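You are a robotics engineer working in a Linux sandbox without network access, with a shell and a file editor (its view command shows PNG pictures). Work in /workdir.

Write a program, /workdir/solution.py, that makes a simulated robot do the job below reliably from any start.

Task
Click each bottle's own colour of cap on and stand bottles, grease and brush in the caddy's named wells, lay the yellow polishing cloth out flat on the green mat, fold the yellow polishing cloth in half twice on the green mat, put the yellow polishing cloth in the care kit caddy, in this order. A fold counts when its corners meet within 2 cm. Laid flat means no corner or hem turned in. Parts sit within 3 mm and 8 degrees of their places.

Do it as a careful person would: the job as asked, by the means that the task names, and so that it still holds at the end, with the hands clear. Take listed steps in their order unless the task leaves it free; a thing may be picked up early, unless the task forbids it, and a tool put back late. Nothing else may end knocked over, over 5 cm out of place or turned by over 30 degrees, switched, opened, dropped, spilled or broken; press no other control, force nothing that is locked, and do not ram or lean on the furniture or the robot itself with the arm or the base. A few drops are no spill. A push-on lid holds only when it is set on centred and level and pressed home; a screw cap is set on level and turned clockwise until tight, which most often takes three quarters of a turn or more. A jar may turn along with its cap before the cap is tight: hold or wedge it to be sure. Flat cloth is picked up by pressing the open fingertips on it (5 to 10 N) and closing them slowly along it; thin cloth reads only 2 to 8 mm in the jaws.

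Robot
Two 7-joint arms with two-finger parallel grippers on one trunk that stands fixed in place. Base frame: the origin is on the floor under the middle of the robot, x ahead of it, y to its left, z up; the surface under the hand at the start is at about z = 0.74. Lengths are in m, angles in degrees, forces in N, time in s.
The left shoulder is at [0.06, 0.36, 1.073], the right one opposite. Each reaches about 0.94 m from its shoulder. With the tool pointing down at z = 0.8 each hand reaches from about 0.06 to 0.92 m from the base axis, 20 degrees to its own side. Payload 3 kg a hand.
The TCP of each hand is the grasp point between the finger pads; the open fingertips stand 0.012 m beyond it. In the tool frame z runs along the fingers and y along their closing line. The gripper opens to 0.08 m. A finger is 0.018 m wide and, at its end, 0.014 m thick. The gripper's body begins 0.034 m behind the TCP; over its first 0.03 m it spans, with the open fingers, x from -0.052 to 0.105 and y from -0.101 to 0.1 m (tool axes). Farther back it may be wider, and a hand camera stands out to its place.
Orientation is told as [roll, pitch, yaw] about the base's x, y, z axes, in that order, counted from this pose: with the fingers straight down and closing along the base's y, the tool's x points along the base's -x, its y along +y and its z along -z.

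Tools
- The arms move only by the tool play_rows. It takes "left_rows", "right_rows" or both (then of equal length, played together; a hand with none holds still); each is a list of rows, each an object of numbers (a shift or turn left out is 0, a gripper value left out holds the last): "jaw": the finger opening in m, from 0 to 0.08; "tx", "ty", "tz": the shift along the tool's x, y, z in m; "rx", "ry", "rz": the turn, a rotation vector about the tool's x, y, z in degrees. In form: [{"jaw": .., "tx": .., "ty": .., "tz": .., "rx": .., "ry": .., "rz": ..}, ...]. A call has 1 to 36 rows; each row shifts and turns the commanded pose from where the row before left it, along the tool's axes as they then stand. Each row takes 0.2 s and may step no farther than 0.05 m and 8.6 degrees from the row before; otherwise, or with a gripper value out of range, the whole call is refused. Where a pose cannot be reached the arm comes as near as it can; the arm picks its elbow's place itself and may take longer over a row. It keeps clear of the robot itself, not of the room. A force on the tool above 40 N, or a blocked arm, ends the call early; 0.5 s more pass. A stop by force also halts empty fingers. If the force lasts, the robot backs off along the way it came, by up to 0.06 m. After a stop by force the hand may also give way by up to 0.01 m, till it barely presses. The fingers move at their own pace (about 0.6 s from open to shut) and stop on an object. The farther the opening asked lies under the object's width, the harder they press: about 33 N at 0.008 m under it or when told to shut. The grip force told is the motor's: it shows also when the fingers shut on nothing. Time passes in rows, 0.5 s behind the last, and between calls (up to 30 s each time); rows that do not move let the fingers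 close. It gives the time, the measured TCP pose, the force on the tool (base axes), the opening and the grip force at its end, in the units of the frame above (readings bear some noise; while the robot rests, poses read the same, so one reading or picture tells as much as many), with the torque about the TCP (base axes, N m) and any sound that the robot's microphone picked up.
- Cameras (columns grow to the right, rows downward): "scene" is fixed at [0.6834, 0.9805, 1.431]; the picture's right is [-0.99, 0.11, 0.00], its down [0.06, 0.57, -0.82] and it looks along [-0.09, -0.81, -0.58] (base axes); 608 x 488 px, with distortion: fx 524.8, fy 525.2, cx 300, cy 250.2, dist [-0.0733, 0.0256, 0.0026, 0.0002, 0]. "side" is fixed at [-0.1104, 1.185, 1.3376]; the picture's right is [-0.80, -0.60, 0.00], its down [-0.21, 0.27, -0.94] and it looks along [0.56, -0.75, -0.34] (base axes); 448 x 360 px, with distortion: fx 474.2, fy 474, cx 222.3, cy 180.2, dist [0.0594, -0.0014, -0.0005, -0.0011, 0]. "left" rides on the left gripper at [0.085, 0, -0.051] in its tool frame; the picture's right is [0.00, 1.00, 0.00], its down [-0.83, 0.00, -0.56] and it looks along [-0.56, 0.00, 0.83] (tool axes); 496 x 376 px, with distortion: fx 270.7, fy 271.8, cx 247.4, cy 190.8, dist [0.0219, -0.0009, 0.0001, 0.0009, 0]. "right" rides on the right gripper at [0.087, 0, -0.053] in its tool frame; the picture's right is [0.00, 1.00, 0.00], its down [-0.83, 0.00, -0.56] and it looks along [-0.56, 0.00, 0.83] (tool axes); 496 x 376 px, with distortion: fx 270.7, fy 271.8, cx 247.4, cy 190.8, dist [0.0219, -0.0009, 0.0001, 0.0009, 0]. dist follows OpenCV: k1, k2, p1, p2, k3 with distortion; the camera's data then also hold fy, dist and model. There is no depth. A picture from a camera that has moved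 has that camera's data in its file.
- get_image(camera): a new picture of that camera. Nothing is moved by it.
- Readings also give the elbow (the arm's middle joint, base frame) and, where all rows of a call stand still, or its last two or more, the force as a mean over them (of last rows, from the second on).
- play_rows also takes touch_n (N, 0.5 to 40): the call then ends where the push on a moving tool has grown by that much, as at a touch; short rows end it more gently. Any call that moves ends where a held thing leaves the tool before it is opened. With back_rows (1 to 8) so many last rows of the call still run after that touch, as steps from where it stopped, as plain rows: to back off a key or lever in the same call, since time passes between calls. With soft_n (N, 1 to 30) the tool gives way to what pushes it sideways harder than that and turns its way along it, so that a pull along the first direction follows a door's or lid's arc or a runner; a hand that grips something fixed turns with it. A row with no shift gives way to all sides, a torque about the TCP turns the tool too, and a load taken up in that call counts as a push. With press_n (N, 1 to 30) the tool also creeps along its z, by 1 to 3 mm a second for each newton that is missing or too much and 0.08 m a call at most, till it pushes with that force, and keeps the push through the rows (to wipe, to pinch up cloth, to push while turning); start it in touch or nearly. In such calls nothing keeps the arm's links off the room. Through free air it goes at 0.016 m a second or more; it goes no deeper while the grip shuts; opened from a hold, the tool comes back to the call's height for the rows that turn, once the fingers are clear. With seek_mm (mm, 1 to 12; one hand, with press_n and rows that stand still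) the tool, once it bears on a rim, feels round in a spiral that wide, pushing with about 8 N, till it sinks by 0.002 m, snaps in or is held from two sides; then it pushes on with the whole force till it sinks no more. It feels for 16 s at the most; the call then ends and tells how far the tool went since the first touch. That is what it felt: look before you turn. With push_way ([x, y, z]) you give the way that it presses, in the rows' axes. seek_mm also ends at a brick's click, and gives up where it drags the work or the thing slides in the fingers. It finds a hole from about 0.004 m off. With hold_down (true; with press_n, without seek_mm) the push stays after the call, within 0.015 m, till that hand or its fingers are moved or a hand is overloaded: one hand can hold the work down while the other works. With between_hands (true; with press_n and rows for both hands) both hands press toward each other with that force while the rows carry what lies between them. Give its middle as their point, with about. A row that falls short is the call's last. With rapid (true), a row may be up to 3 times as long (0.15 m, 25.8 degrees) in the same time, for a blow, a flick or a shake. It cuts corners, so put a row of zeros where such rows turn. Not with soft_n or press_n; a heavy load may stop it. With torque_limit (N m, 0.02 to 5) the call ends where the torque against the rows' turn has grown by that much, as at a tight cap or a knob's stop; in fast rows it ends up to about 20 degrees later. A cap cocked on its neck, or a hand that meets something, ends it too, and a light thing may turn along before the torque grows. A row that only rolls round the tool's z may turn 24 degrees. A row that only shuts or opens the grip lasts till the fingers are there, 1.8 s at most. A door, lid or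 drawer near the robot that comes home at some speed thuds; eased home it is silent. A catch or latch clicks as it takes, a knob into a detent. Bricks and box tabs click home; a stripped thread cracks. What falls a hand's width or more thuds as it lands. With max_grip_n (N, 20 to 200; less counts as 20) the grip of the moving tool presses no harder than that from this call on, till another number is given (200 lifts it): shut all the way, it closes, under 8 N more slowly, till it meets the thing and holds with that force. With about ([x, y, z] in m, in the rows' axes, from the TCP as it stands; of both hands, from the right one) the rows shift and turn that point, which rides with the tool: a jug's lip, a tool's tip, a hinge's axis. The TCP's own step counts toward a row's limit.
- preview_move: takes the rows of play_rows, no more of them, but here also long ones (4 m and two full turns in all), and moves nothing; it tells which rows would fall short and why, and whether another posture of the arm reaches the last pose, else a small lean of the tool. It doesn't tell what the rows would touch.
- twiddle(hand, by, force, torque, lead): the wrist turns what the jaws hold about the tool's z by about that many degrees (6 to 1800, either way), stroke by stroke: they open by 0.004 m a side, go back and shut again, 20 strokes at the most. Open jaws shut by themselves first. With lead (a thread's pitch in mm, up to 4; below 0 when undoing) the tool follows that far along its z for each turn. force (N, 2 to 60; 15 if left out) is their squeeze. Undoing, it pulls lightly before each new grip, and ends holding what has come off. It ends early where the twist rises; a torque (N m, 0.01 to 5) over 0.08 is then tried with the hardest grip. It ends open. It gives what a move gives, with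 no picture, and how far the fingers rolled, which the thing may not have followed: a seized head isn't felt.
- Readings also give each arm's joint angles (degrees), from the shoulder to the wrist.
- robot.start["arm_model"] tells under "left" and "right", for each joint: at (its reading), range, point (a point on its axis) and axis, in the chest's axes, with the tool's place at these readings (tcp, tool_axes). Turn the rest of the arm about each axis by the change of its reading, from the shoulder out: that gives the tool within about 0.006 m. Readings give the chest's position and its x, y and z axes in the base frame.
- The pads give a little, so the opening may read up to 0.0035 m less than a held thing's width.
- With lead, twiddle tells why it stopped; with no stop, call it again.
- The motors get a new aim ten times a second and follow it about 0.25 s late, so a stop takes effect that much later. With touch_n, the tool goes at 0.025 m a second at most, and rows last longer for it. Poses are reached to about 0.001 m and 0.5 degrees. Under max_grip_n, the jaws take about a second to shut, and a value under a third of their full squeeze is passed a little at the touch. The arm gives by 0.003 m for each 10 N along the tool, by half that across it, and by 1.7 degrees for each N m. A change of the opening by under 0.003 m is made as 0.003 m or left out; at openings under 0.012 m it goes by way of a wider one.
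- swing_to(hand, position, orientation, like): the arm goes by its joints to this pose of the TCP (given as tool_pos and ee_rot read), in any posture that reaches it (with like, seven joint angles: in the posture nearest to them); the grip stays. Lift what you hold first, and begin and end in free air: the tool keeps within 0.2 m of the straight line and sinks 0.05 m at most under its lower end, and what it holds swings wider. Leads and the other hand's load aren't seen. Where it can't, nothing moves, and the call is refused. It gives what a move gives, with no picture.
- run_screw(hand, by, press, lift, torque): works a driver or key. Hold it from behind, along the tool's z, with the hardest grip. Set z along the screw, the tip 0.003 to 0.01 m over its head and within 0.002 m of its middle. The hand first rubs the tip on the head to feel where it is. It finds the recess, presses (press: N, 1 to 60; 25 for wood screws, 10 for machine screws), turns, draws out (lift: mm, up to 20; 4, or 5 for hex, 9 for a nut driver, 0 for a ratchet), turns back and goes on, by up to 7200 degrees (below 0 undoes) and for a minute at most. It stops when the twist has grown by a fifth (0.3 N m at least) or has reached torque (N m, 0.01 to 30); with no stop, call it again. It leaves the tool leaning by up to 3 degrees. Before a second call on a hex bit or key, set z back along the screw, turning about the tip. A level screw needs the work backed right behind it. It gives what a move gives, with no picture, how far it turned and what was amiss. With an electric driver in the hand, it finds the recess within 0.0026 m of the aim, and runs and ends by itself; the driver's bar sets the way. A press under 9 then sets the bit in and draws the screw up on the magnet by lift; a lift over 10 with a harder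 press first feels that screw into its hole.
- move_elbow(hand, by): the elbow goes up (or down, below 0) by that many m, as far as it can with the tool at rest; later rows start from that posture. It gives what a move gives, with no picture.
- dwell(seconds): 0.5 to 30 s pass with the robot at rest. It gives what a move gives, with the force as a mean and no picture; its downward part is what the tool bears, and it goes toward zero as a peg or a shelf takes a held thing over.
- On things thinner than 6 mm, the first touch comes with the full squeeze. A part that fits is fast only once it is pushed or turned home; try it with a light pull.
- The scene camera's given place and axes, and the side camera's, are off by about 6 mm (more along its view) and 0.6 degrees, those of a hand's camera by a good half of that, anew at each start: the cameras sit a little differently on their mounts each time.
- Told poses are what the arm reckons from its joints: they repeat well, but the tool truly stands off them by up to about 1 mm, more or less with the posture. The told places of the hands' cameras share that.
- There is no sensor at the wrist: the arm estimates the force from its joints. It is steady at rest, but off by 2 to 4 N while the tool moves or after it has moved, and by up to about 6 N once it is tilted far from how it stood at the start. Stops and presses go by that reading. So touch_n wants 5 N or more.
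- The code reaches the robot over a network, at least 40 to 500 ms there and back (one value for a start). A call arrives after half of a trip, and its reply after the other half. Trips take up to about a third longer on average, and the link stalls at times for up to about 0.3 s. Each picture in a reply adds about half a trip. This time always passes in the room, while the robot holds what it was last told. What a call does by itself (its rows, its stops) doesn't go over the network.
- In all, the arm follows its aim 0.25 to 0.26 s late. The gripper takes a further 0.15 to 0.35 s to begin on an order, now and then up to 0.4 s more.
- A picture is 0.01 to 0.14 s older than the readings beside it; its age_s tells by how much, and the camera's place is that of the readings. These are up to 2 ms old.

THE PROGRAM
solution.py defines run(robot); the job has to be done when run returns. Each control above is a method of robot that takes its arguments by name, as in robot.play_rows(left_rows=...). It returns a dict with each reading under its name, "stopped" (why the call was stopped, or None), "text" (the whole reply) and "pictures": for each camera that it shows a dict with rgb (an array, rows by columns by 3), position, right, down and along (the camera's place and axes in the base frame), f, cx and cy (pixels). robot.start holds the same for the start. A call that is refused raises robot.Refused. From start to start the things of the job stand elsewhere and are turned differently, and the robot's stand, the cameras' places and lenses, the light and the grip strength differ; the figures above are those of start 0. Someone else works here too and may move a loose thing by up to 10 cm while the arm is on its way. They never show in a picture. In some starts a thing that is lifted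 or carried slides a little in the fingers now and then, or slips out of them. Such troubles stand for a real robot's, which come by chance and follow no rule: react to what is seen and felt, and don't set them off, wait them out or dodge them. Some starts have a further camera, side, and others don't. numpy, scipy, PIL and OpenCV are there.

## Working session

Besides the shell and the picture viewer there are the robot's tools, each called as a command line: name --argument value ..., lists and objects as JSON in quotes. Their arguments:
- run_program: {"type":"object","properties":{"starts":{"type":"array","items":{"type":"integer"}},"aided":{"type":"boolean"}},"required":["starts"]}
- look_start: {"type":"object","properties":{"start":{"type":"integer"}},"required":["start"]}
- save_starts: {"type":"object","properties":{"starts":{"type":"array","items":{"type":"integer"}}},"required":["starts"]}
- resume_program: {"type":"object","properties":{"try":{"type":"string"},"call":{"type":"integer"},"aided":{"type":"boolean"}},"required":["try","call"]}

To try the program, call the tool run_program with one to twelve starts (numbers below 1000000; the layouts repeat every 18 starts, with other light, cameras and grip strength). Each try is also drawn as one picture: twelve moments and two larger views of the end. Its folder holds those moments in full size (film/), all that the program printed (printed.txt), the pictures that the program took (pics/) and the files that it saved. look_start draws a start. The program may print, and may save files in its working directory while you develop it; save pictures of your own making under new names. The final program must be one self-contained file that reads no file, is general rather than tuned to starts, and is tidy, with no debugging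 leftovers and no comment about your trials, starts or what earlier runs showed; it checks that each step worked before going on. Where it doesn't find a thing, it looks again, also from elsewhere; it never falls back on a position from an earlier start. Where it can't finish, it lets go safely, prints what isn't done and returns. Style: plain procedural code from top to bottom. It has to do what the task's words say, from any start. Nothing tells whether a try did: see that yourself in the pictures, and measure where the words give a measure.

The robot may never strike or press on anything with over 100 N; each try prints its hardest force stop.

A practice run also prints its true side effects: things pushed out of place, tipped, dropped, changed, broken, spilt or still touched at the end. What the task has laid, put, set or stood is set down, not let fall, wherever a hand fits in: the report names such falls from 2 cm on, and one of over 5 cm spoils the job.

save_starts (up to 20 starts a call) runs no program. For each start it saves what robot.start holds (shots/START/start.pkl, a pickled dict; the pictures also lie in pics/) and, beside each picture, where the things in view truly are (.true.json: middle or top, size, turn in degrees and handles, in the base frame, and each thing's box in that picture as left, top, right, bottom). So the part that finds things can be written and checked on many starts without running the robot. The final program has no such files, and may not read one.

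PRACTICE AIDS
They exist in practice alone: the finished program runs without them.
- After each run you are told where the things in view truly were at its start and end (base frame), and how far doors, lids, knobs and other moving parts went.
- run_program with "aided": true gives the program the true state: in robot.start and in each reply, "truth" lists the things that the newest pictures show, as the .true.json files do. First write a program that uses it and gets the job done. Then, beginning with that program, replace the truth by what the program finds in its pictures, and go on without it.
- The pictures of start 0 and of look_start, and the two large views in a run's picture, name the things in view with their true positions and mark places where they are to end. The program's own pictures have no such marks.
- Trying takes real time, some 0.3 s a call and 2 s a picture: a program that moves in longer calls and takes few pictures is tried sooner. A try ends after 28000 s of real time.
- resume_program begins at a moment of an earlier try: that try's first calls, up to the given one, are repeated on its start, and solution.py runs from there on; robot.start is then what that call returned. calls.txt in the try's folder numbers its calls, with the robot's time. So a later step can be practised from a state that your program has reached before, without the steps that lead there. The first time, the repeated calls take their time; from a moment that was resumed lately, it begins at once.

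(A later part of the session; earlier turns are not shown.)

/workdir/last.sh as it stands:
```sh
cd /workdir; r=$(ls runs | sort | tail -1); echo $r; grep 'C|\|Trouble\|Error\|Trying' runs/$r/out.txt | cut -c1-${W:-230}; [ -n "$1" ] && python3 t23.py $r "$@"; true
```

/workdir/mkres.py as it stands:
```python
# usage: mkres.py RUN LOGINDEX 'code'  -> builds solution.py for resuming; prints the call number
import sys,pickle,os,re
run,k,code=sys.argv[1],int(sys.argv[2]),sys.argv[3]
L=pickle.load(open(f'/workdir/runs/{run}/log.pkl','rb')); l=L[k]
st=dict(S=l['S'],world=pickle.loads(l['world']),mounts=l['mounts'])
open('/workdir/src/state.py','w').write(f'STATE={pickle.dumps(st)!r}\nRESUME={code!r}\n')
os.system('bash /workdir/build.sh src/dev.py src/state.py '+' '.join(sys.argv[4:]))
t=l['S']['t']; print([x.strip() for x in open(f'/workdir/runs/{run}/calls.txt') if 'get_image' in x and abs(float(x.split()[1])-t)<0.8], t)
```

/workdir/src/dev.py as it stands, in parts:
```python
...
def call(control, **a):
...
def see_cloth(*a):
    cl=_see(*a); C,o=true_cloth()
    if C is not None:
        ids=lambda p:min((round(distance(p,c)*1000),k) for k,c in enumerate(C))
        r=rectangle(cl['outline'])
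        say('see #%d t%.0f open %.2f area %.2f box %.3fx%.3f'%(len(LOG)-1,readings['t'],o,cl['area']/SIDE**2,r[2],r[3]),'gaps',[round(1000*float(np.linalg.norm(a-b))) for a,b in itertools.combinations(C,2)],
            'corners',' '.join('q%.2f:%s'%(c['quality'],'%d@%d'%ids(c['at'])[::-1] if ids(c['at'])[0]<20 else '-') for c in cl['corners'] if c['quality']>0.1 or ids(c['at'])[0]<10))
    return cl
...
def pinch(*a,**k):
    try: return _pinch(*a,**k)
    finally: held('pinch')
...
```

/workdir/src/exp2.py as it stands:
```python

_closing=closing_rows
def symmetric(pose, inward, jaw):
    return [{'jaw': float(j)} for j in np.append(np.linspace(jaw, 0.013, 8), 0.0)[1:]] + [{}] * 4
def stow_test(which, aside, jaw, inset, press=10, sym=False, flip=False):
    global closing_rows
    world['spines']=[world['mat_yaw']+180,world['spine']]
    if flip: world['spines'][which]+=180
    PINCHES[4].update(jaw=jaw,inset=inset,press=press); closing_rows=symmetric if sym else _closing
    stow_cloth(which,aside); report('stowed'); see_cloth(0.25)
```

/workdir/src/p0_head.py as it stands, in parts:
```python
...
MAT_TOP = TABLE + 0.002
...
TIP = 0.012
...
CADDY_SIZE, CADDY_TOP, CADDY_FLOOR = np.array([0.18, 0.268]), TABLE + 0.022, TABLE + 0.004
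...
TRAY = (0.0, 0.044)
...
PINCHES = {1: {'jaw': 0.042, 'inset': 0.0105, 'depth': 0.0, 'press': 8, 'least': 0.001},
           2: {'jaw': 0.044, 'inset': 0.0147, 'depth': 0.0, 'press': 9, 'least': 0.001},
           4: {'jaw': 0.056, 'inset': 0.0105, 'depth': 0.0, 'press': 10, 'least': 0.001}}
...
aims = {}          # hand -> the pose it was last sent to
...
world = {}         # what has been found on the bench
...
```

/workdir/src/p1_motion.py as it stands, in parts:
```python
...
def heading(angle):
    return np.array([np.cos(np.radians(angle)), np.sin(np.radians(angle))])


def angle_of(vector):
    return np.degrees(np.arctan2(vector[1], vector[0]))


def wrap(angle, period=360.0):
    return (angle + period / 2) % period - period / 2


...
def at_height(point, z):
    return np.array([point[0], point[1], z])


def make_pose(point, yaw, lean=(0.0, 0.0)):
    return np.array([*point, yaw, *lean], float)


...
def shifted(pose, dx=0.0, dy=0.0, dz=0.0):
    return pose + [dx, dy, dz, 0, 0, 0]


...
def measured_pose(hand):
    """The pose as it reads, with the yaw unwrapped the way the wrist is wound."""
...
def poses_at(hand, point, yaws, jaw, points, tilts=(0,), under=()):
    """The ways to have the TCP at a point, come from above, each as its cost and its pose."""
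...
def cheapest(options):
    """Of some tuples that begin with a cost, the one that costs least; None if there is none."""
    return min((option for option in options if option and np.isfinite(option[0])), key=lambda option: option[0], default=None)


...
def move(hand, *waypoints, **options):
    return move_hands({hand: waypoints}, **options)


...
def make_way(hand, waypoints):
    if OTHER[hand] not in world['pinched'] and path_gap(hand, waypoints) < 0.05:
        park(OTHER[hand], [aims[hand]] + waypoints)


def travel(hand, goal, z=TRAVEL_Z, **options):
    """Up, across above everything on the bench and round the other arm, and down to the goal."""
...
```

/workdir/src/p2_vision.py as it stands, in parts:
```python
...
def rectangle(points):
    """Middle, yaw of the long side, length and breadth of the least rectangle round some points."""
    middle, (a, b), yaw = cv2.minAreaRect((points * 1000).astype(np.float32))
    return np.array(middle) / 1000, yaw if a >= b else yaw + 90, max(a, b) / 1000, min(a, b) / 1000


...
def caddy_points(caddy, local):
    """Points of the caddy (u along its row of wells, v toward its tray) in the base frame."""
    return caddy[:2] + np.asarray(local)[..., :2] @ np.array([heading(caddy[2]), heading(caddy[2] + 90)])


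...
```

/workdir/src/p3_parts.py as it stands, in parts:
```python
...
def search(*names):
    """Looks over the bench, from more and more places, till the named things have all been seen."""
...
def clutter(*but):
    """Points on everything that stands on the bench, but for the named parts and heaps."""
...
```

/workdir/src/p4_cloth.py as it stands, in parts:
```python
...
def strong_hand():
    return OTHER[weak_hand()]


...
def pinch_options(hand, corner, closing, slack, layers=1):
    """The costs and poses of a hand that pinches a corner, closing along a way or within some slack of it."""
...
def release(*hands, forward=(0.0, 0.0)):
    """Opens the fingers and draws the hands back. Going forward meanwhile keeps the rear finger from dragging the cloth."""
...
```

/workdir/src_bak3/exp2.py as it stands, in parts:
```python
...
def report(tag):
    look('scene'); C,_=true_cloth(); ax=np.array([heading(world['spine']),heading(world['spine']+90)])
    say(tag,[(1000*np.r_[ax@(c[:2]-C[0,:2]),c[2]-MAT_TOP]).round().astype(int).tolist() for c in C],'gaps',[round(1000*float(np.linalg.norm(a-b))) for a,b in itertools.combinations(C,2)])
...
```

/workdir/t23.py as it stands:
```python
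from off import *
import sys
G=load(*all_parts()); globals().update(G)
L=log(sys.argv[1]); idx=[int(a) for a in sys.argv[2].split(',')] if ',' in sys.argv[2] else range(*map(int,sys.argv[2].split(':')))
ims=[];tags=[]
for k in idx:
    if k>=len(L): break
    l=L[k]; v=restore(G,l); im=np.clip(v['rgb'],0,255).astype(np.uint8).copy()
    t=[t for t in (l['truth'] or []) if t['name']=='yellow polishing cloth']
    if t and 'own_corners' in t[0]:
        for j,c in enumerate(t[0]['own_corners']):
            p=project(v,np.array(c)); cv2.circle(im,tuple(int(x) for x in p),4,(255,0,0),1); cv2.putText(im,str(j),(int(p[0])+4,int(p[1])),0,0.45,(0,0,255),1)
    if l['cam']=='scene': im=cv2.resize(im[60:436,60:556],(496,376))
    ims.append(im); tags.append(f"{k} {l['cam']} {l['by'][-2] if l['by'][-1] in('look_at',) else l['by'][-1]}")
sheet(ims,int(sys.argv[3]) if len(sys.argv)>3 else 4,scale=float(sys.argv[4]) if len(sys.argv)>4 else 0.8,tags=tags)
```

resume_program --try "043_start1" --call 407 --aided true

```text
start 1: the program ran to its end; ended at 943 s after 19 calls; force stops 0; side effects: none; picture: runs/047_start1/film.png
truly, at the start (base frame, m): oil bottle middle [0.608, 0.11, 0.784], turned -133.0 degrees; wash bottle middle [0.654, 0.0, 0.789], turned 94.0 degrees; grease tub middle [0.544, 0.149, 0.759], turned -122.0 degrees; chain brush middle [0.477, 0.229, 0.758], turned -60.0 degrees; bottle cap middle [0.408, 0.288, 0.75], turned -146.0 degrees; bottle cap middle [0.438, 0.323, 0.75], turned 42.0 degrees; yellow polishing cloth middle [0.632, -0.114, 0.755], its own corners [[0.617, -0.138, 0.741], [0.556, -0.068, 0.741], [0.617, -0.172, 0.759], [0.7, -0.228, 0.741]], 28% lying open; green mat top [0.709, 0.38, 0.742], turned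 135.0 degrees; care kit caddy top [0.377, 0.121, 0.744], turned -135.0 degrees; care kit caddy middle [0.408, 0.09, 0.751], turned -135.0 degrees; orange t-shirt middle [0.799, 0.089, 0.762], its own corners (two of the hem, then the upper outer ends) [[0.818, 0.141, 0.743], [0.8, 0.082, 0.742], [0.732, 0.11, 0.741], [0.911, 0.039, 0.741]], the middle of its top edge [0.792, 0.032, 0.742], 22% lying open
truly, at the end (base frame, m): oil bottle middle [0.524, 0.071, 0.788], turned -133.0 degrees; wash bottle middle [0.493, 0.039, 0.793], turned 104.0 degrees; grease tub middle [0.46, 0.007, 0.763], turned -92.0 degrees; chain brush middle [0.429, -0.026, 0.762], turned -135.0 degrees; bottle cap middle [0.524, 0.071, 0.826], turned -167.0 degrees; bottle cap middle [0.493, 0.039, 0.836], turned 12.0 degrees; yellow polishing cloth middle [0.397, 0.134, 0.76], its own corners [[0.438, 0.103, 0.745], [0.4, 0.216, 0.745], [0.394, 0.226, 0.745], [0.407, 0.219, 0.767]], 22% lying open; green mat top [0.709, 0.38, 0.742], turned 135.0 degrees; care kit caddy top [0.377, 0.121, 0.744], turned -135.0 degrees; care kit caddy middle [0.408, 0.09, 0.751], turned -135.0 degrees; orange t-shirt middle [0.799, 0.089, 0.762], its own corners (two of the hem, then the upper outer ends) [[0.818, 0.141, 0.743], [0.8, 0.082, 0.742], [0.732, 0.11, 0.741], [0.911, 0.039, 0.741]], the middle of its top edge [0.792, 0.032, 0.742], 22% lying open
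```

```bash
cd /workdir; bash last.sh 3:6 3 0.7; cp v/a.png v/b.png; python3 mkres.py 043_start1 4 "stow_test(1,0.0,0.06,0.028,flip=True)" src/exp2.py
```

```text
047_start1
C| stow_cloth
  C| see #1 t910 open 0.26 area 0.28 box 0.157x0.146 gaps [12, 19, 12, 16, 17, 18] corners q0.86:- q0.41:- q0.37:2@8 q0.68:-
  C| again left #2 moved [ 1. -0.] true []
  C| pinch #3 l w4.9 c3[49, 24, 4]
C| stowed #4 [[0, 0, 3], [-109, 49, 3], [-120, 51, 3], [-106, 56, 25]] gaps [119, 131, 122, 12, 23, 26]
C| see #5 t943 open 0.22 area 0.24 box 0.149x0.147 gaps [119, 131, 122, 12, 23, 26] corners q0.69:- q0.11:- q0.37:- q0.00:3@2 q0.29:2@8 q0.15:-
['407 905.1 s get_image'] 904.9
```

resume_program --try "043_start1" --call 407 --aided true

```text
start 1: the program ran to its end; ended at 942 s after 18 calls; force stops 0; side effects: none; picture: runs/048_start1/film.png
truly, at the start (base frame, m): oil bottle middle [0.608, 0.11, 0.784], turned -133.0 degrees; wash bottle middle [0.654, 0.0, 0.789], turned 94.0 degrees; grease tub middle [0.544, 0.149, 0.759], turned -122.0 degrees; chain brush middle [0.477, 0.229, 0.758], turned -60.0 degrees; bottle cap middle [0.408, 0.288, 0.75], turned -146.0 degrees; bottle cap middle [0.438, 0.323, 0.75], turned 42.0 degrees; yellow polishing cloth middle [0.632, -0.114, 0.755], its own corners [[0.617, -0.138, 0.741], [0.556, -0.068, 0.741], [0.617, -0.172, 0.759], [0.7, -0.228, 0.741]], 28% lying open; green mat top [0.709, 0.38, 0.742], turned 135.0 degrees; care kit caddy top [0.377, 0.121, 0.744], turned -135.0 degrees; care kit caddy middle [0.408, 0.09, 0.751], turned -135.0 degrees; orange t-shirt middle [0.799, 0.089, 0.762], its own corners (two of the hem, then the upper outer ends) [[0.818, 0.141, 0.743], [0.8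, 0.082, 0.742], [0.732, 0.11, 0.741], [0.911, 0.039, 0.741]], the middle of its top edge [0.792, 0.032, 0.742], 22% lying open
truly, at the end (base frame, m): oil bottle middle [0.524, 0.071, 0.788], turned -133.0 degrees; wash bottle middle [0.493, 0.039, 0.793], turned 104.0 degrees; grease tub middle [0.46, 0.007, 0.763], turned -92.0 degrees; chain brush middle [0.429, -0.026, 0.762], turned -135.0 degrees; bottle cap middle [0.524, 0.071, 0.826], turned -167.0 degrees; bottle cap middle [0.493, 0.039, 0.836], turned 12.0 degrees; yellow polishing cloth middle [0.351, 0.093, 0.755], its own corners [[0.433, 0.087, 0.745], [0.43, 0.088, 0.746], [0.446, 0.107, 0.745], [0.443, 0.086, 0.745]], 25% lying open; green mat top [0.709, 0.38, 0.742], turned 135.0 degrees; care kit caddy top [0.377, 0.121, 0.744], turned -135.0 degrees; care kit caddy middle [0.408, 0.09, 0.751], turned -135.0 degrees; orange t-shirt middle [0.799, 0.089, 0.762], its own corners (two of the hem, then the upper outer ends) [[0.818, 0.141, 0.743], [0.8, 0.082, 0.742], [0.732, 0.11, 0.741], [0.911, 0.039, 0.741]], the middle of its top edge [0.792, 0.032, 0.742], 22% lying open
```

```bash
cd /workdir; bash last.sh 3:6 3 0.7; python3 -c "
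import cv2,numpy as np
cv2.imwrite('v/a.png',np.vstack([cv2.imread('v/b.png'),cv2.imread('v/a.png')]))"
```

```text
048_start1
C| stow_cloth
  C| see #1 t910 open 0.26 area 0.28 box 0.156x0.146 gaps [12, 19, 12, 16, 17, 18] corners q0.85:- q0.49:- q0.47:2@7 q0.71:-
  C| again left #2 moved [2. 0.] true []
  C| pinch #3 l w7.8 
C| stowed #4 [[0, 0, 3], [3, 2, 4], [6, -23, 3], [-8, -7, 3]] gaps [3, 24, 10, 25, 13, 21]
C| see #5 t941 open 0.25 area 0.29 box 0.159x0.159 gaps [3, 24, 10, 25, 13, 21] corners q0.20:2@4 q0.30:- q0.66:-
```

View /workdir/v/a.png

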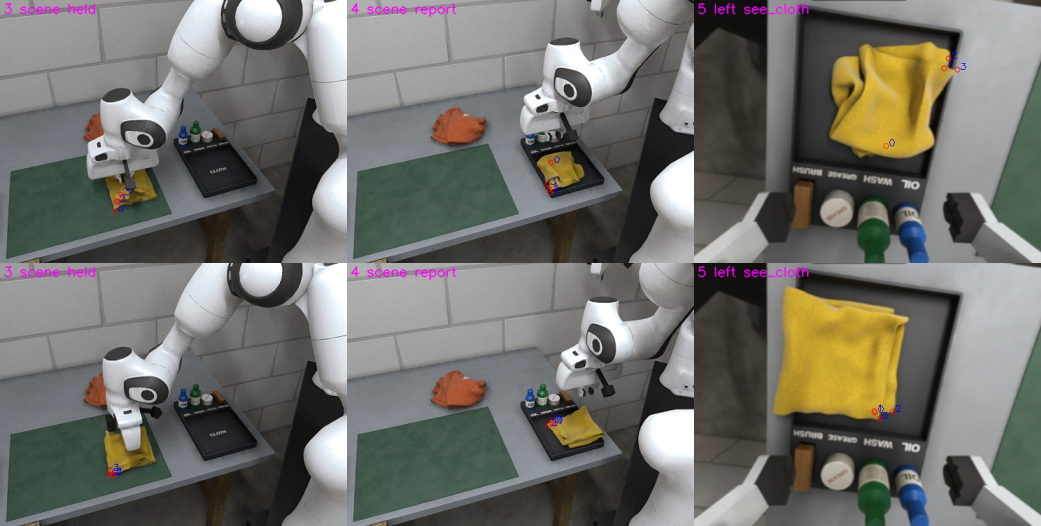

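```bash
cd /workdir; cat >> src/exp2.py <<'E'
def slide(hand, here, along, there, turn, period=180):
    points = clutter('yellow', 'orange')
    starts = poses_at(hand, at_height(here, MAT_TOP + TIP), along + np.arange(0, 360, period), 0.08, points)
    best = cheapest((a[0] + b[0], a[1], b[1]) for a in starts for b in poses_at(hand, at_height(there, MAT_TOP + TIP), [a[1][3] + turn], 0.08, points) if abs(b[1][3] - a[1][3]) < 200)
    _, start, end = best
    make_way(hand, [start, end])
    travel(hand, shifted(start, dz=0.05), jaw=0.08)
    move(hand, shifted(start, dz=0.014), step=0.015)
    call('play_rows', **{hand + '_rows': [{}] * 7}, press_n=7)
    aims[hand] = measured_pose(hand)
    move(hand, make_pose(at_height(end, aims[hand][2]), end[3]), step=0.006, turn=4, press_n=7)
    move(hand, shifted(end, dz=0.06), step=0.02)
    world['cloth'], world['spines'] = there, [spine + turn for spine in world['spines']]
def drag_test(jaw=0.06, inset=0.028, up=0.06, aside=0.0):
    world['spines']=[world['mat_yaw']+180,world['spine']]
    PINCHES[4].update(jaw=jaw,inset=inset,press=10)
    hand = strong_hand(); search('caddy'); cloth = see_cloth(0.3)
    middle, yaw, _, _ = rectangle(cloth['outline'])
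    spine = world['spines'][1] + wrap(yaw - world['spines'][1], 90)
    tray, way = caddy_points(world['caddy'], TRAY), world['caddy'][2] + 180
    slide(hand, middle, spine, tray - 0.28 * heading(way), wrap(way - spine), 90); report('turned')
    cloth = see_cloth(0.3); middle, yaw, _, _ = rectangle(cloth['outline'])
    across, outward = (heading(spine + wrap(yaw - spine, 90)) for spine in world['spines'])
    offsets = cloth['outline'] - middle
    edge = (offsets[np.abs(offsets @ across + aside) < 0.015] @ outward).max()
    fold = {'at': middle + edge * outward - aside * across, 'inward': -outward}
    pinch({hand: cheapest(pinch_options(hand, fold, angle_of(outward), 0, 4))[1]}, {hand: fold}, 4)
    yaw = aims[hand][3] + wrap(way - angle_of(outward))
    path = [make_pose(at_height(tray + along * heading(way) - aside * across, CADDY_FLOOR + z), yaw) for along, z in ((-0.16, up), (0.0, up), (0.04, 0.03))]
    move(hand, *path[:2], step=0.012); report('over')
    move(hand, path[2], step=0.01); report('down')
    release(hand); world['cloth'] = tray; report('stowed'); see_cloth(0.25)
E
python3 mkres.py 043_start1 4 "drag_test()" src/exp2.py
```

```text
['407 905.1 s get_image'] 904.9
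```

resume_program --try "043_start1" --call 407 --aided true

```text
start 1: the program ran to its end; ended at 955 s after 28 calls; force stops 0; side effects: none; picture: runs/049_start1/film.png
truly, at the start (base frame, m): oil bottle middle [0.608, 0.11, 0.784], turned -133.0 degrees; wash bottle middle [0.654, 0.0, 0.789], turned 94.0 degrees; grease tub middle [0.544, 0.149, 0.759], turned -122.0 degrees; chain brush middle [0.477, 0.229, 0.758], turned -60.0 degrees; bottle cap middle [0.408, 0.288, 0.75], turned -146.0 degrees; bottle cap middle [0.438, 0.323, 0.75], turned 42.0 degrees; yellow polishing cloth middle [0.632, -0.114, 0.755], its own corners [[0.617, -0.138, 0.741], [0.556, -0.068, 0.741], [0.617, -0.172, 0.759], [0.7, -0.228, 0.741]], 28% lying open; green mat top [0.709, 0.38, 0.742], turned 135.0 degrees; care kit caddy top [0.377, 0.121, 0.744], turned -135.0 degrees; care kit caddy middle [0.408, 0.09, 0.751], turned -135.0 degrees; orange t-shirt middle [0.799, 0.089, 0.762], its own corners (two of the hem, then the upper outer ends) [[0.818, 0.141, 0.743], [0.8, 0.082, 0.742], [0.732, 0.11, 0.741], [0.911, 0.039, 0.741]], the middle of its top edge [0.792, 0.032, 0.742], 22% lying open
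truly, at the end (base frame, m): oil bottle middle [0.524, 0.071, 0.788], turned -133.0 degrees; wash bottle middle [0.493, 0.039, 0.793], turned 104.0 degrees; grease tub middle [0.46, 0.007, 0.763], turned -92.0 degrees; chain brush middle [0.429, -0.026, 0.762], turned -135.0 degrees; bottle cap middle [0.524, 0.071, 0.826], turned -167.0 degrees; bottle cap middle [0.493, 0.039, 0.836], turned 12.0 degrees; yellow polishing cloth middle [0.374, 0.107, 0.753], its own corners [[0.469, 0.093, 0.747], [0.462, 0.104, 0.75], [0.464, 0.097, 0.748], [0.45, 0.077, 0.752]], 24% lying open; green mat top [0.709, 0.38, 0.742], turned 135.0 degrees; care kit caddy top [0.377, 0.121, 0.744], turned -135.0 degrees; care kit caddy middle [0.408, 0.09, 0.751], turned -135.0 degrees; orange t-shirt middle [0.799, 0.089, 0.762], its own corners (two of the hem, then the upper outer ends) [[0.818, 0.141, 0.743], [0.8, 0.082, 0.742], [0.732, 0.11, 0.741], [0.911, 0.039, 0.741]], the middle of its top edge [0.792, 0.032, 0.742], 22% lying open
```

```bash
cd /workdir; bash last.sh 2:10 4 0.7
```

```text
049_start1
C| see #1 t910 open 0.26 area 0.28 box 0.156x0.146 gaps [12, 19, 12, 16, 17, 18] corners q0.84:- q0.44:- q0.39:2@7 q0.68:-
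C| turned #2 [[0, 0, 1], [-3, -12, 4], [-6, -4, 12], [12, 0, 11]] gaps [13, 13, 16, 12, 20, 19]
C| see #3 t927 open 0.27 area 0.28 box 0.153x0.145 gaps [13, 13, 16, 12, 20, 19] corners q0.70:- q0.49:2@7 q0.66:- q0.85:-
C| again left #4 moved [0. 0.] true []
C| pinch #5 l w4.1 
C| over #6 [[0, 0, 3], [-1, -13, 5], [3, -6, 5], [15, -4, 15]] gaps [13, 7, 20, 8, 21, 16]
C| down #7 [[0, 0, 6], [0, -11, 8], [4, -5, 7], [20, -2, 11]] gaps [11, 7, 21, 7, 22, 16]
C| stowed #8 [[0, 0, 5], [-2, -13, 8], [1, -6, 6], [25, -1, 10]] gaps [13, 6, 25, 8, 30, 25]
C| see #9 t954 open 0.24 area 0.26 box 0.151x0.146 gaps [13, 6, 25, 8, 30, 25] corners q0.62:0@2 q0.75:- q0.65:- q0.19:-
```

View /workdir/v/a.png

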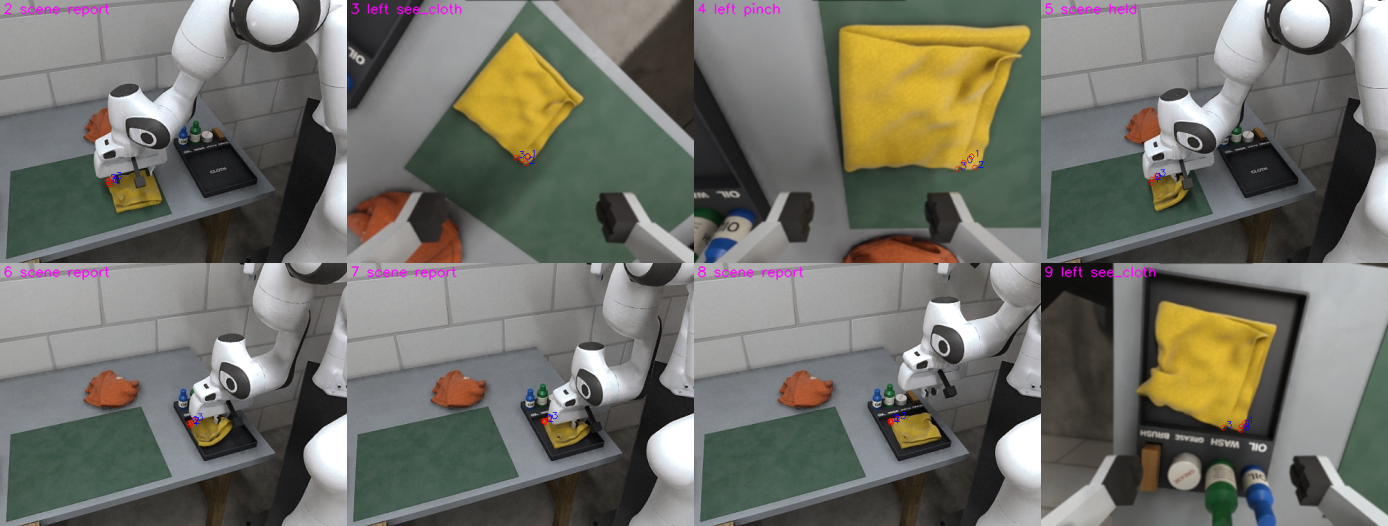

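```bash
cd /workdir; grep -n "^def " src/exp.py src/exp3.py; for r in 02[0-9] 03[0-9]; do for d in runs/${r}_*; do [ -f $d/solution.py ] && echo $d $(grep "^RESUME" $d/solution.py | cut -c1-150); done; done | tail -20; ls runs/034_start1
```

```text
src/exp.py:2:def tc(cam='scene'):
src/exp.py:4:def bc(p): return np.round([*bench_coords(p),p[2]-MAT_TOP],3).tolist()
src/exp.py:5:def tell(tag,cams=('scene',)):
src/exp.py:11:def raw_pinch(hand,point,closing,jaw=0.04,force=5,slack=0,press=7):
src/exp.py:18:def bpose(hand,u,v,up): return reaching(hand,bench_point(u,v,MAT_TOP+up),aims[hand][3])
src/exp.py:19:def both(path,us,**o): move_hands({h:[bpose(h,us[h],v,up) for v,up in path] for h in HANDS},**o)
src/exp.py:20:def take_side(sign,a=0.004,b=0.01,jaw=0.04):
src/exp.py:25:def let(hands,cams=HANDS):
src/exp.py:28:def relay(sign,shake=False):
src/exp.py:36:def exp2():
src/exp.py:38:def overview(tag):
src/exp.py:40:def fold1(sign,short=0.014,peak=0.11):
src/exp.py:48:def exp3():
src/exp.py:50:def trial(hand,k,j,a,b,turn=0,jaw=0.04,press=7,grip=40):
src/exp.py:61:def exp4():
src/exp.py:66:def touch_at(hand,point,closing,jaw=0.04):
src/exp.py:70:def shut(hands,press=7,grip=20):
src/exp.py:73:def take_side(sign,a=0.002,b=0.009,jaw=0.04):
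src/exp.py:79:def midfold1(sign,b=0.012,jaw=0.04):
src/exp.py:86:def midfold2(sign,jaw=0.04,press=8):
src/exp.py:92:def exp5():
src/exp.py:94:def trial2(tag,pt,closing,jaw,press,lift=0.03):
src/exp.py:97:def exp6():
src/exp.py:106:def stow(sign,a=0.012,jaw=0.05,press=10):
src/exp.py:115:def exp7():
src/exp.py:117:def fold5(sign,us,x0,short=0.014,taut=True,leans=None):
src/exp.py:134:def turn_strip(to=(-0.135,0.0)):
src/exp.py:142:def exp8():
src/exp.py:144:def gaps(tag):
src/exp.py:146:def fold6(sign,a=0.006,jaw=0.04,press=8,short=0.003,x0=None):
src/exp.py:159:def exp9():
src/exp.py:161:def fold7(sign,a_spine=0.006,a_open=0.012,b=0.01,jaw=0.045,press=9,short=0.003,tl=15,tr=8):
src/exp3.py:2:def run(r):
runs/020_start1 RESUME='exp4()'
runs/021_start1 RESUME='exp3()'
runs/022_start1 RESUME='exp5()'
runs/023_start1 RESUME='exp6()'
runs/024_start1 RESUME='exp7()'
runs/025_start1 RESUME='exp8()'
runs/026_start1 RESUME='exp8()'
runs/027_start1 RESUME='exp9()'
runs/028_start1 RESUME='fold6(1,0.017,0.05,10)'
runs/029_start1 RESUME='fold7(1)'
runs/030_start1 RESUME='fold7(1)'
runs/031_start1 RESUME='fold7(1,0.016,0.018,0.011,tl=20)'
runs/032_start1 RESUME="world['cloth']=bench_point(-0.07,-0.04)[:2]; turn_strip(); fold(2); stow_cloth(); see_cloth(0.3)"
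runs/033_start1 RESUME="world['cloth']=bench_point(-0.07,0.0)[:2]; fold(1); turn_strip(); fold(2); stow_cloth(); see_cloth(0.3)"
runs/034_start1 RESUME="world['cloth']=bench_point(-0.07,0.0)[:2]; fold(1); turn_strip(); fold(2); stow_cloth(); see_cloth(0.3)"
runs/035_start1 RESUME='side_look(); crease(); side_look()'
runs/036_start1 RESUME='fold(2); see_cloth(0.3)'
runs/037_start1 RESUME='fold(2); see_cloth(0.3)'
runs/038_start1 RESUME="fold(2); see_cloth(0.3); look('scene')"
runs/039_start1 RESUME="world['spine']=world['mat_yaw']+180; fold(2); see_cloth(0.3)"
calls.pkl
calls.txt
film
film.png
log.pkl
out.txt
pics
printed.txt
solution.py
```

```bash
cd /workdir; sed -n 79,116p src/exp.py; cut -c1-250 runs/022_start1/out.txt | head -30; cut -c1-200 runs/023_start1/out.txt | head -20
```

```text
def midfold1(sign,b=0.012,jaw=0.04):
    C,_=tc(); near=sorted(C,key=lambda c:bench_coords(c)[0]); m={'right':(near[0]+near[1])[:2]/2,'left':(near[2]+near[3])[:2]/2}
    along=unit(m['left']-m['right'])
    for h,s in (('right',1),('left',-1)): touch_at(h,m[h]+s*b*along,angle_of(along)+90,jaw)
    shut(HANDS); us={h:bench_coords(aims[h])[0] for h in HANDS}; v0=np.mean([bench_coords(aims[h])[1] for h in HANDS])
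    both([(v0,0.06),(v0,0.17)],us,step=0.015,rest=3); tell('hang',(*HANDS,'scene'))
    both([(v0+sign*x,z) for x,z in((-0.09,0.17),(-0.06,0.15),(0.055,0.035),(0.08,TIP+0.006))],us,step=0.012); tell('landed'); let(HANDS); overview('fold1')
def midfold2(sign,jaw=0.04,press=8):
    park('right',[make_pose(bench_point(-0.1,0.0,0.8),0)])
    cl=find_cloth(look('left')); mid,yaw,length,breadth=rectangle(cl['outline']); print('rect',bench_coords(mid),yaw-world['mat_yaw'],length,breadth)
    touch_at('left',mid,yaw,jaw); shut(['left'],press); p=aims['left'].copy(); d=heading(yaw); d*=sign*np.sign(d@heading(world['mat_yaw']))
    move('left',shifted(p,dz=0.05),shifted(p,dz=0.16),step=0.015,rest=3); tell('hang',('left','scene'))
    move('left',*[reaching('left',at_height(p[:2]+x*d,MAT_TOP+z),p[3]) for x,z in((-0.09,0.17),(-0.06,0.15),(0.055,0.035),(0.08,TIP+0.008))],step=0.012); tell('landed'); let(['left'],['left']); overview('fold2')
def exp5():
    midfold1(-1); midfold2(-1)
def trial2(tag,pt,closing,jaw,press,lift=0.03):
    touch_at('left',bench_point(*pt)[:2],world['mat_yaw']+closing,jaw); look('left'); print(tag,pt,closing,jaw,press,'#%d'%len(LOG),end=''); shut(['left'],press); p=aims['left'].copy()
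    move('left',shifted(p,dz=lift),step=0.015); look('left'); look('scene'); print('        lifted w',width('left')); move('left',shifted(p,dz=0.001),step=0.015); set_jaws(['left'],jaw); move('left',shifted(p,dz=0.04)); world['pinched'].clear()
def exp6():
    park('right',[make_pose(bench_point(-0.1,0.0,0.8),0)])
    trial2('top wide',(-0.065,-0.035),0,0.07,10)
    C,_=tc(); u=max(bench_coords(C)[:,0]); v=np.mean(bench_coords(C)[:,1])-0.062
    trial2('edge',(u-0.02,v),0,0.044,7)
    C,_=tc(); u=min(bench_coords(C)[:,0]); v=np.mean(bench_coords(C)[:,1])-0.062
    trial2('edge small',(u+0.006,v),0,0.04,7)
    trial2('top hard',(-0.01,v),0,0.04,18)
    tell('end')
def stow(sign,a=0.012,jaw=0.05,press=10):
    cl=find_cloth(look('left')); mid,yaw,length,breadth=rectangle(cl['outline']); print('rect',bench_coords(mid),yaw-world['mat_yaw'],length,breadth)
    uv=bench_coords(cl['outline']); band=uv[np.abs(uv[:,1]-bench_coords(mid)[1])<0.02]; u=sign*np.max(sign*band[:,0])
    touch_at('left',bench_point(u-sign*a,bench_coords(mid)[1])[:2],world['mat_yaw'],jaw); look('left'); shut(['left'],press); p=aims['left'].copy()
    move('left',shifted(p,dz=0.05),shifted(p,dz=0.2),step=0.015,rest=3); tell('hang',('left','scene'))
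    t=caddy_points(world['caddy'],TRAY); d=heading(world['caddy'][2]); d*=sign*np.sign(d@heading(world['mat_yaw']))
    print('yaw',p[3]-world['mat_yaw'])
    move('left',*[make_pose(at_height(t+x*d,CADDY_FLOOR+z),p[3]) for x,z in((-0.06,0.2),(-0.06,0.15),(0.04,0.05),(0.055,TIP+0.02))],step=0.012); tell('landed'); let(['left'],['left','scene'])
    look_at(at_height(t,TABLE),0.3,['left'])
def exp7():
    midfold2(-1,0.07,10); stow(-1)
   shut [('left', 0.0026, np.float64(0.756), [0.0, 0.1, 7.3], -3, 0), ('right', 0.0023, np.float64(0.7565), [-0.5, 0.6, 6.1], -3, 10)]
hang #4 t 797.0 open 0.09 [[0.066, -0.013, 0.019], [0.078, -0.02, 0.046], [-0.194, -0.018, 0.032], [-0.195, -0.008, 0.032]] sides [0.03, 0.273, 0.009, 0.261]
     right tcp [-0.181, -0.007, 0.166] corner-tcp [-0.014, -0.001, -0.134] w 0.0023 f [-1.0, -0.3, -0.3]
     left tcp [0.062, -0.007, 0.167] corner-tcp [0.016, -0.013, -0.121] w 0.0026 f [-0.1, -1.4, -0.5]
landed #5 t 804.5 open 0.48 [[0.071, 0.032, 0.001], [0.08, 0.017, 0.001], [-0.195, 0.016, 0.003], [-0.192, 0.03, 0.001]] sides [0.017, 0.275, 0.014, 0.262]
     right tcp [-0.179, -0.088, 0.019] corner-tcp [-0.016, 0.104, -0.016] w 0.0023 f [-1.8, 0.9, 2.0]
     left tcp [0.062, -0.088, 0.019] corner-tcp [0.018, 0.105, -0.018] w 0.0026 f [-0.7, 0.7, 2.2]
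up #7 t 807.8 open 0.5 [[0.071, 0.033, 0.001], [0.08, 0.017, 0.001], [-0.195, 0.018, 0.001], [-0.191, 0.033, 0.001]] sides [0.018, 0.274, 0.015, 0.262]
fold1 #9 t 817.0 open 0.5 [[0.071, 0.033, 0.001], [0.08, 0.017, 0.001], [-0.195, 0.018, 0.001], [-0.191, 0.033, 0.001]] sides [0.018, 0.274, 0.015, 0.262]
rect [-0.06406032 -0.03525249] -0.3668022155761719 0.28569869995117186 0.14173014831542968
   shut [('left', 0.0023, np.float64(0.7563), [-1.5, -1.1, 7.6], -90, 0)]
hang #12 t 833.2 open 0.15 [[-0.064, 0.029, 0.026], [0.003, -0.044, 0.001], [-0.123, -0.035, 0.001], [-0.08, 0.021, 0.038]] sides [0.102, 0.127, 0.08, 0.022]
     left tcp [-0.064, -0.035, 0.17] corner-tcp [-0.016, 0.056, -0.132] w 0.0023 f [-0.2, -0.7, -0.7]
landed #13 t 840.4 open 0.26 [[-0.025, 0.018, 0.001], [0.032, -0.08, 0.001], [-0.077, -0.034, 0.001], [-0.065, 0.018, 0.013]] sides [0.114, 0.119, 0.054, 0.042]
     left tcp [-0.143, -0.035, 0.02] corner-tcp [0.066, 0.001, -0.019] w 0.0023 f [0.5, 1.3, 1.4]
up #14 t 843.6 open 0.27 [[-0.023, 0.019, 0.001], [0.034, -0.078, 0.001], [-0.077, -0.035, 0.001], [-0.064, 0.018, 0.013]] sides [0.113, 0.119, 0.056, 0.043]
fold2 #16 t 847.9 open 0.27 [[-0.023, 0.019, 0.001], [0.034, -0.078, 0.001], [-0.077, -0.035, 0.001], [-0.064, 0.018, 0.013]] sides [0.113, 0.119, 0.056, 0.043]
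{'right': array([ 1.1982646 , -0.75065407, -2.80459652, -0.35052866, -0.18890562,
       -0.02610292]), 'left': array([-0.92077149, -0.45032097,  1.36324931, -0.17164588, -0.14608484,
        0.16809985])}
top wide (-0.065, -0.035) 0 0.07 10 #1   shut [('left', 0.0032, np.float64(0.7565), [-0.1, -1.0, 10.2], -90, 0)]
        lifted w 0.0032
edge (np.float64(0.04142847291701393), np.float64(-0.037074485963174225)) 0 0.044 7 #5   shut [('left', 0.0032, np.float64(0.7562), [-0.3, -0.3, 7.6], -90, 0)]
        lifted w 0.0032
edge small (np.float64(-0.15601726993793513), np.float64(-0.038488699525547315)) 0 0.04 7 #9   shut [('left', 0.0038, np.float64(0.7568), [-0.5, -0.3, 6.6], -90, 0)]
        lifted w 0.0038
top hard (-0.01, np.float64(-0.038488699525547315)) 0 0.04 18 #12   shut [('left', 0.0032, np.float64(0.7563), [1.0, 0.0, 15.9], -90, 1)]
        lifted w 0.0032
end #15 t 888.3 open 0.48 [[0.073, 0.033, 0.004], [0.074, 0.008, 0.001], [-0.166, 0.034, 0.001], [-0.164, 0.045, 0.001]] sides [0.024, 0.242, 0.011, 0.237]
{'right': array([ 1.1982646 , -0.75065407, -2.80459652, -0.35052866, -0.18890562,
       -0.02610292]), 'left': array([-0.92077149, -0.45032097,  1.36324931, -0.17164588, -0.14608484,
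        0.16809985])}
```

```bash
cd /workdir; cut -c1-220 runs/024_start1/out.txt | head -16; python3 t23.py 024_start1 0:9 4 0.7
```

```text
rect [-0.06381192 -0.03490958] -0.5565834045410156 0.286844482421875 0.14191744995117186
   shut [('left', 0.0041, np.float64(0.7562), [-0.8, 0.4, 8.3], -90, 0)]
hang #3 t 833.9 open 0.1 [[-0.059, 0.03, 0.041], [-0.064, -0.004, 0.028], [-0.069, 0.03, 0.065], [-0.068, 0.03, 0.059]] sides [0.036, 0.05, 0.006, 0.02]
     left tcp [-0.064, -0.035, 0.168] corner-tcp [-0.005, 0.065, -0.103] w 0.0032 f [-0.2, 0.7, -1.0]
landed #4 t 841.1 open 0.25 [[-0.029, 0.03, 0.001], [-0.016, -0.008, 0.001], [-0.065, 0.023, 0.017], [-0.076, 0.023, 0.018]] sides [0.04, 0.061, 0.011, 0.051]
     left tcp [-0.143, -0.036, 0.021] corner-tcp [0.067, 0.059, -0.003] w 0.0035 f [2.1, 1.0, 2.7]
up #5 t 844.4 open 0.28 [[-0.026, 0.032, 0.002], [-0.014, -0.008, 0.001], [-0.063, 0.024, 0.016], [-0.073, 0.024, 0.018]] sides [0.042, 0.061, 0.01, 0.051]
fold2 #7 t 848.8 open 0.28 [[-0.026, 0.032, 0.002], [-0.014, -0.008, 0.001], [-0.063, 0.024, 0.016], [-0.073, 0.024, 0.018]] sides [0.042, 0.061, 0.01, 0.051]
rect [-0.09972532 -0.03779241] -6.798274993896484 0.162927001953125 0.15501271057128907
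   shut [('left', 0.0038, np.float64(0.7574), [0.1, 1.2, 9.1], -90, 0)]
hang #11 t 866.2 open 0.1 [[-0.125, 0.02, 0.085], [-0.153, -0.022, 0.066], [-0.149, 0.012, 0.09], [-0.152, 0.011, 0.092]] sides [0.053, 0.042, 0.004, 0.029]
     left tcp [-0.163, -0.039, 0.211] corner-tcp [0.011, 0.05, -0.119] w 0.0035 f [0.2, -0.6, -0.2]
yaw -89.9992145982479
landed #12 t 875.9 open 0.23 [[-0.361, 0.11, 0.003], [-0.354, 0.072, 0.003], [-0.395, 0.105, 0.023], [-0.393, 0.103, 0.02]] sides [0.039, 0.056, 0.004, 0.037]
     left tcp [-0.477, 0.052, 0.034] corner-tcp [0.082, 0.053, -0.011] w 0.0035 f [0.0, 0.6, 0.7]
up #14 t 879.1 open 0.26 [[-0.361, 0.11, 0.003], [-0.354, 0.072, 0.003], [-0.394, 0.106, 0.022], [-0.392, 0.104, 0.019]] sides [0.039, 0.056, 0.004, 0.035]
```

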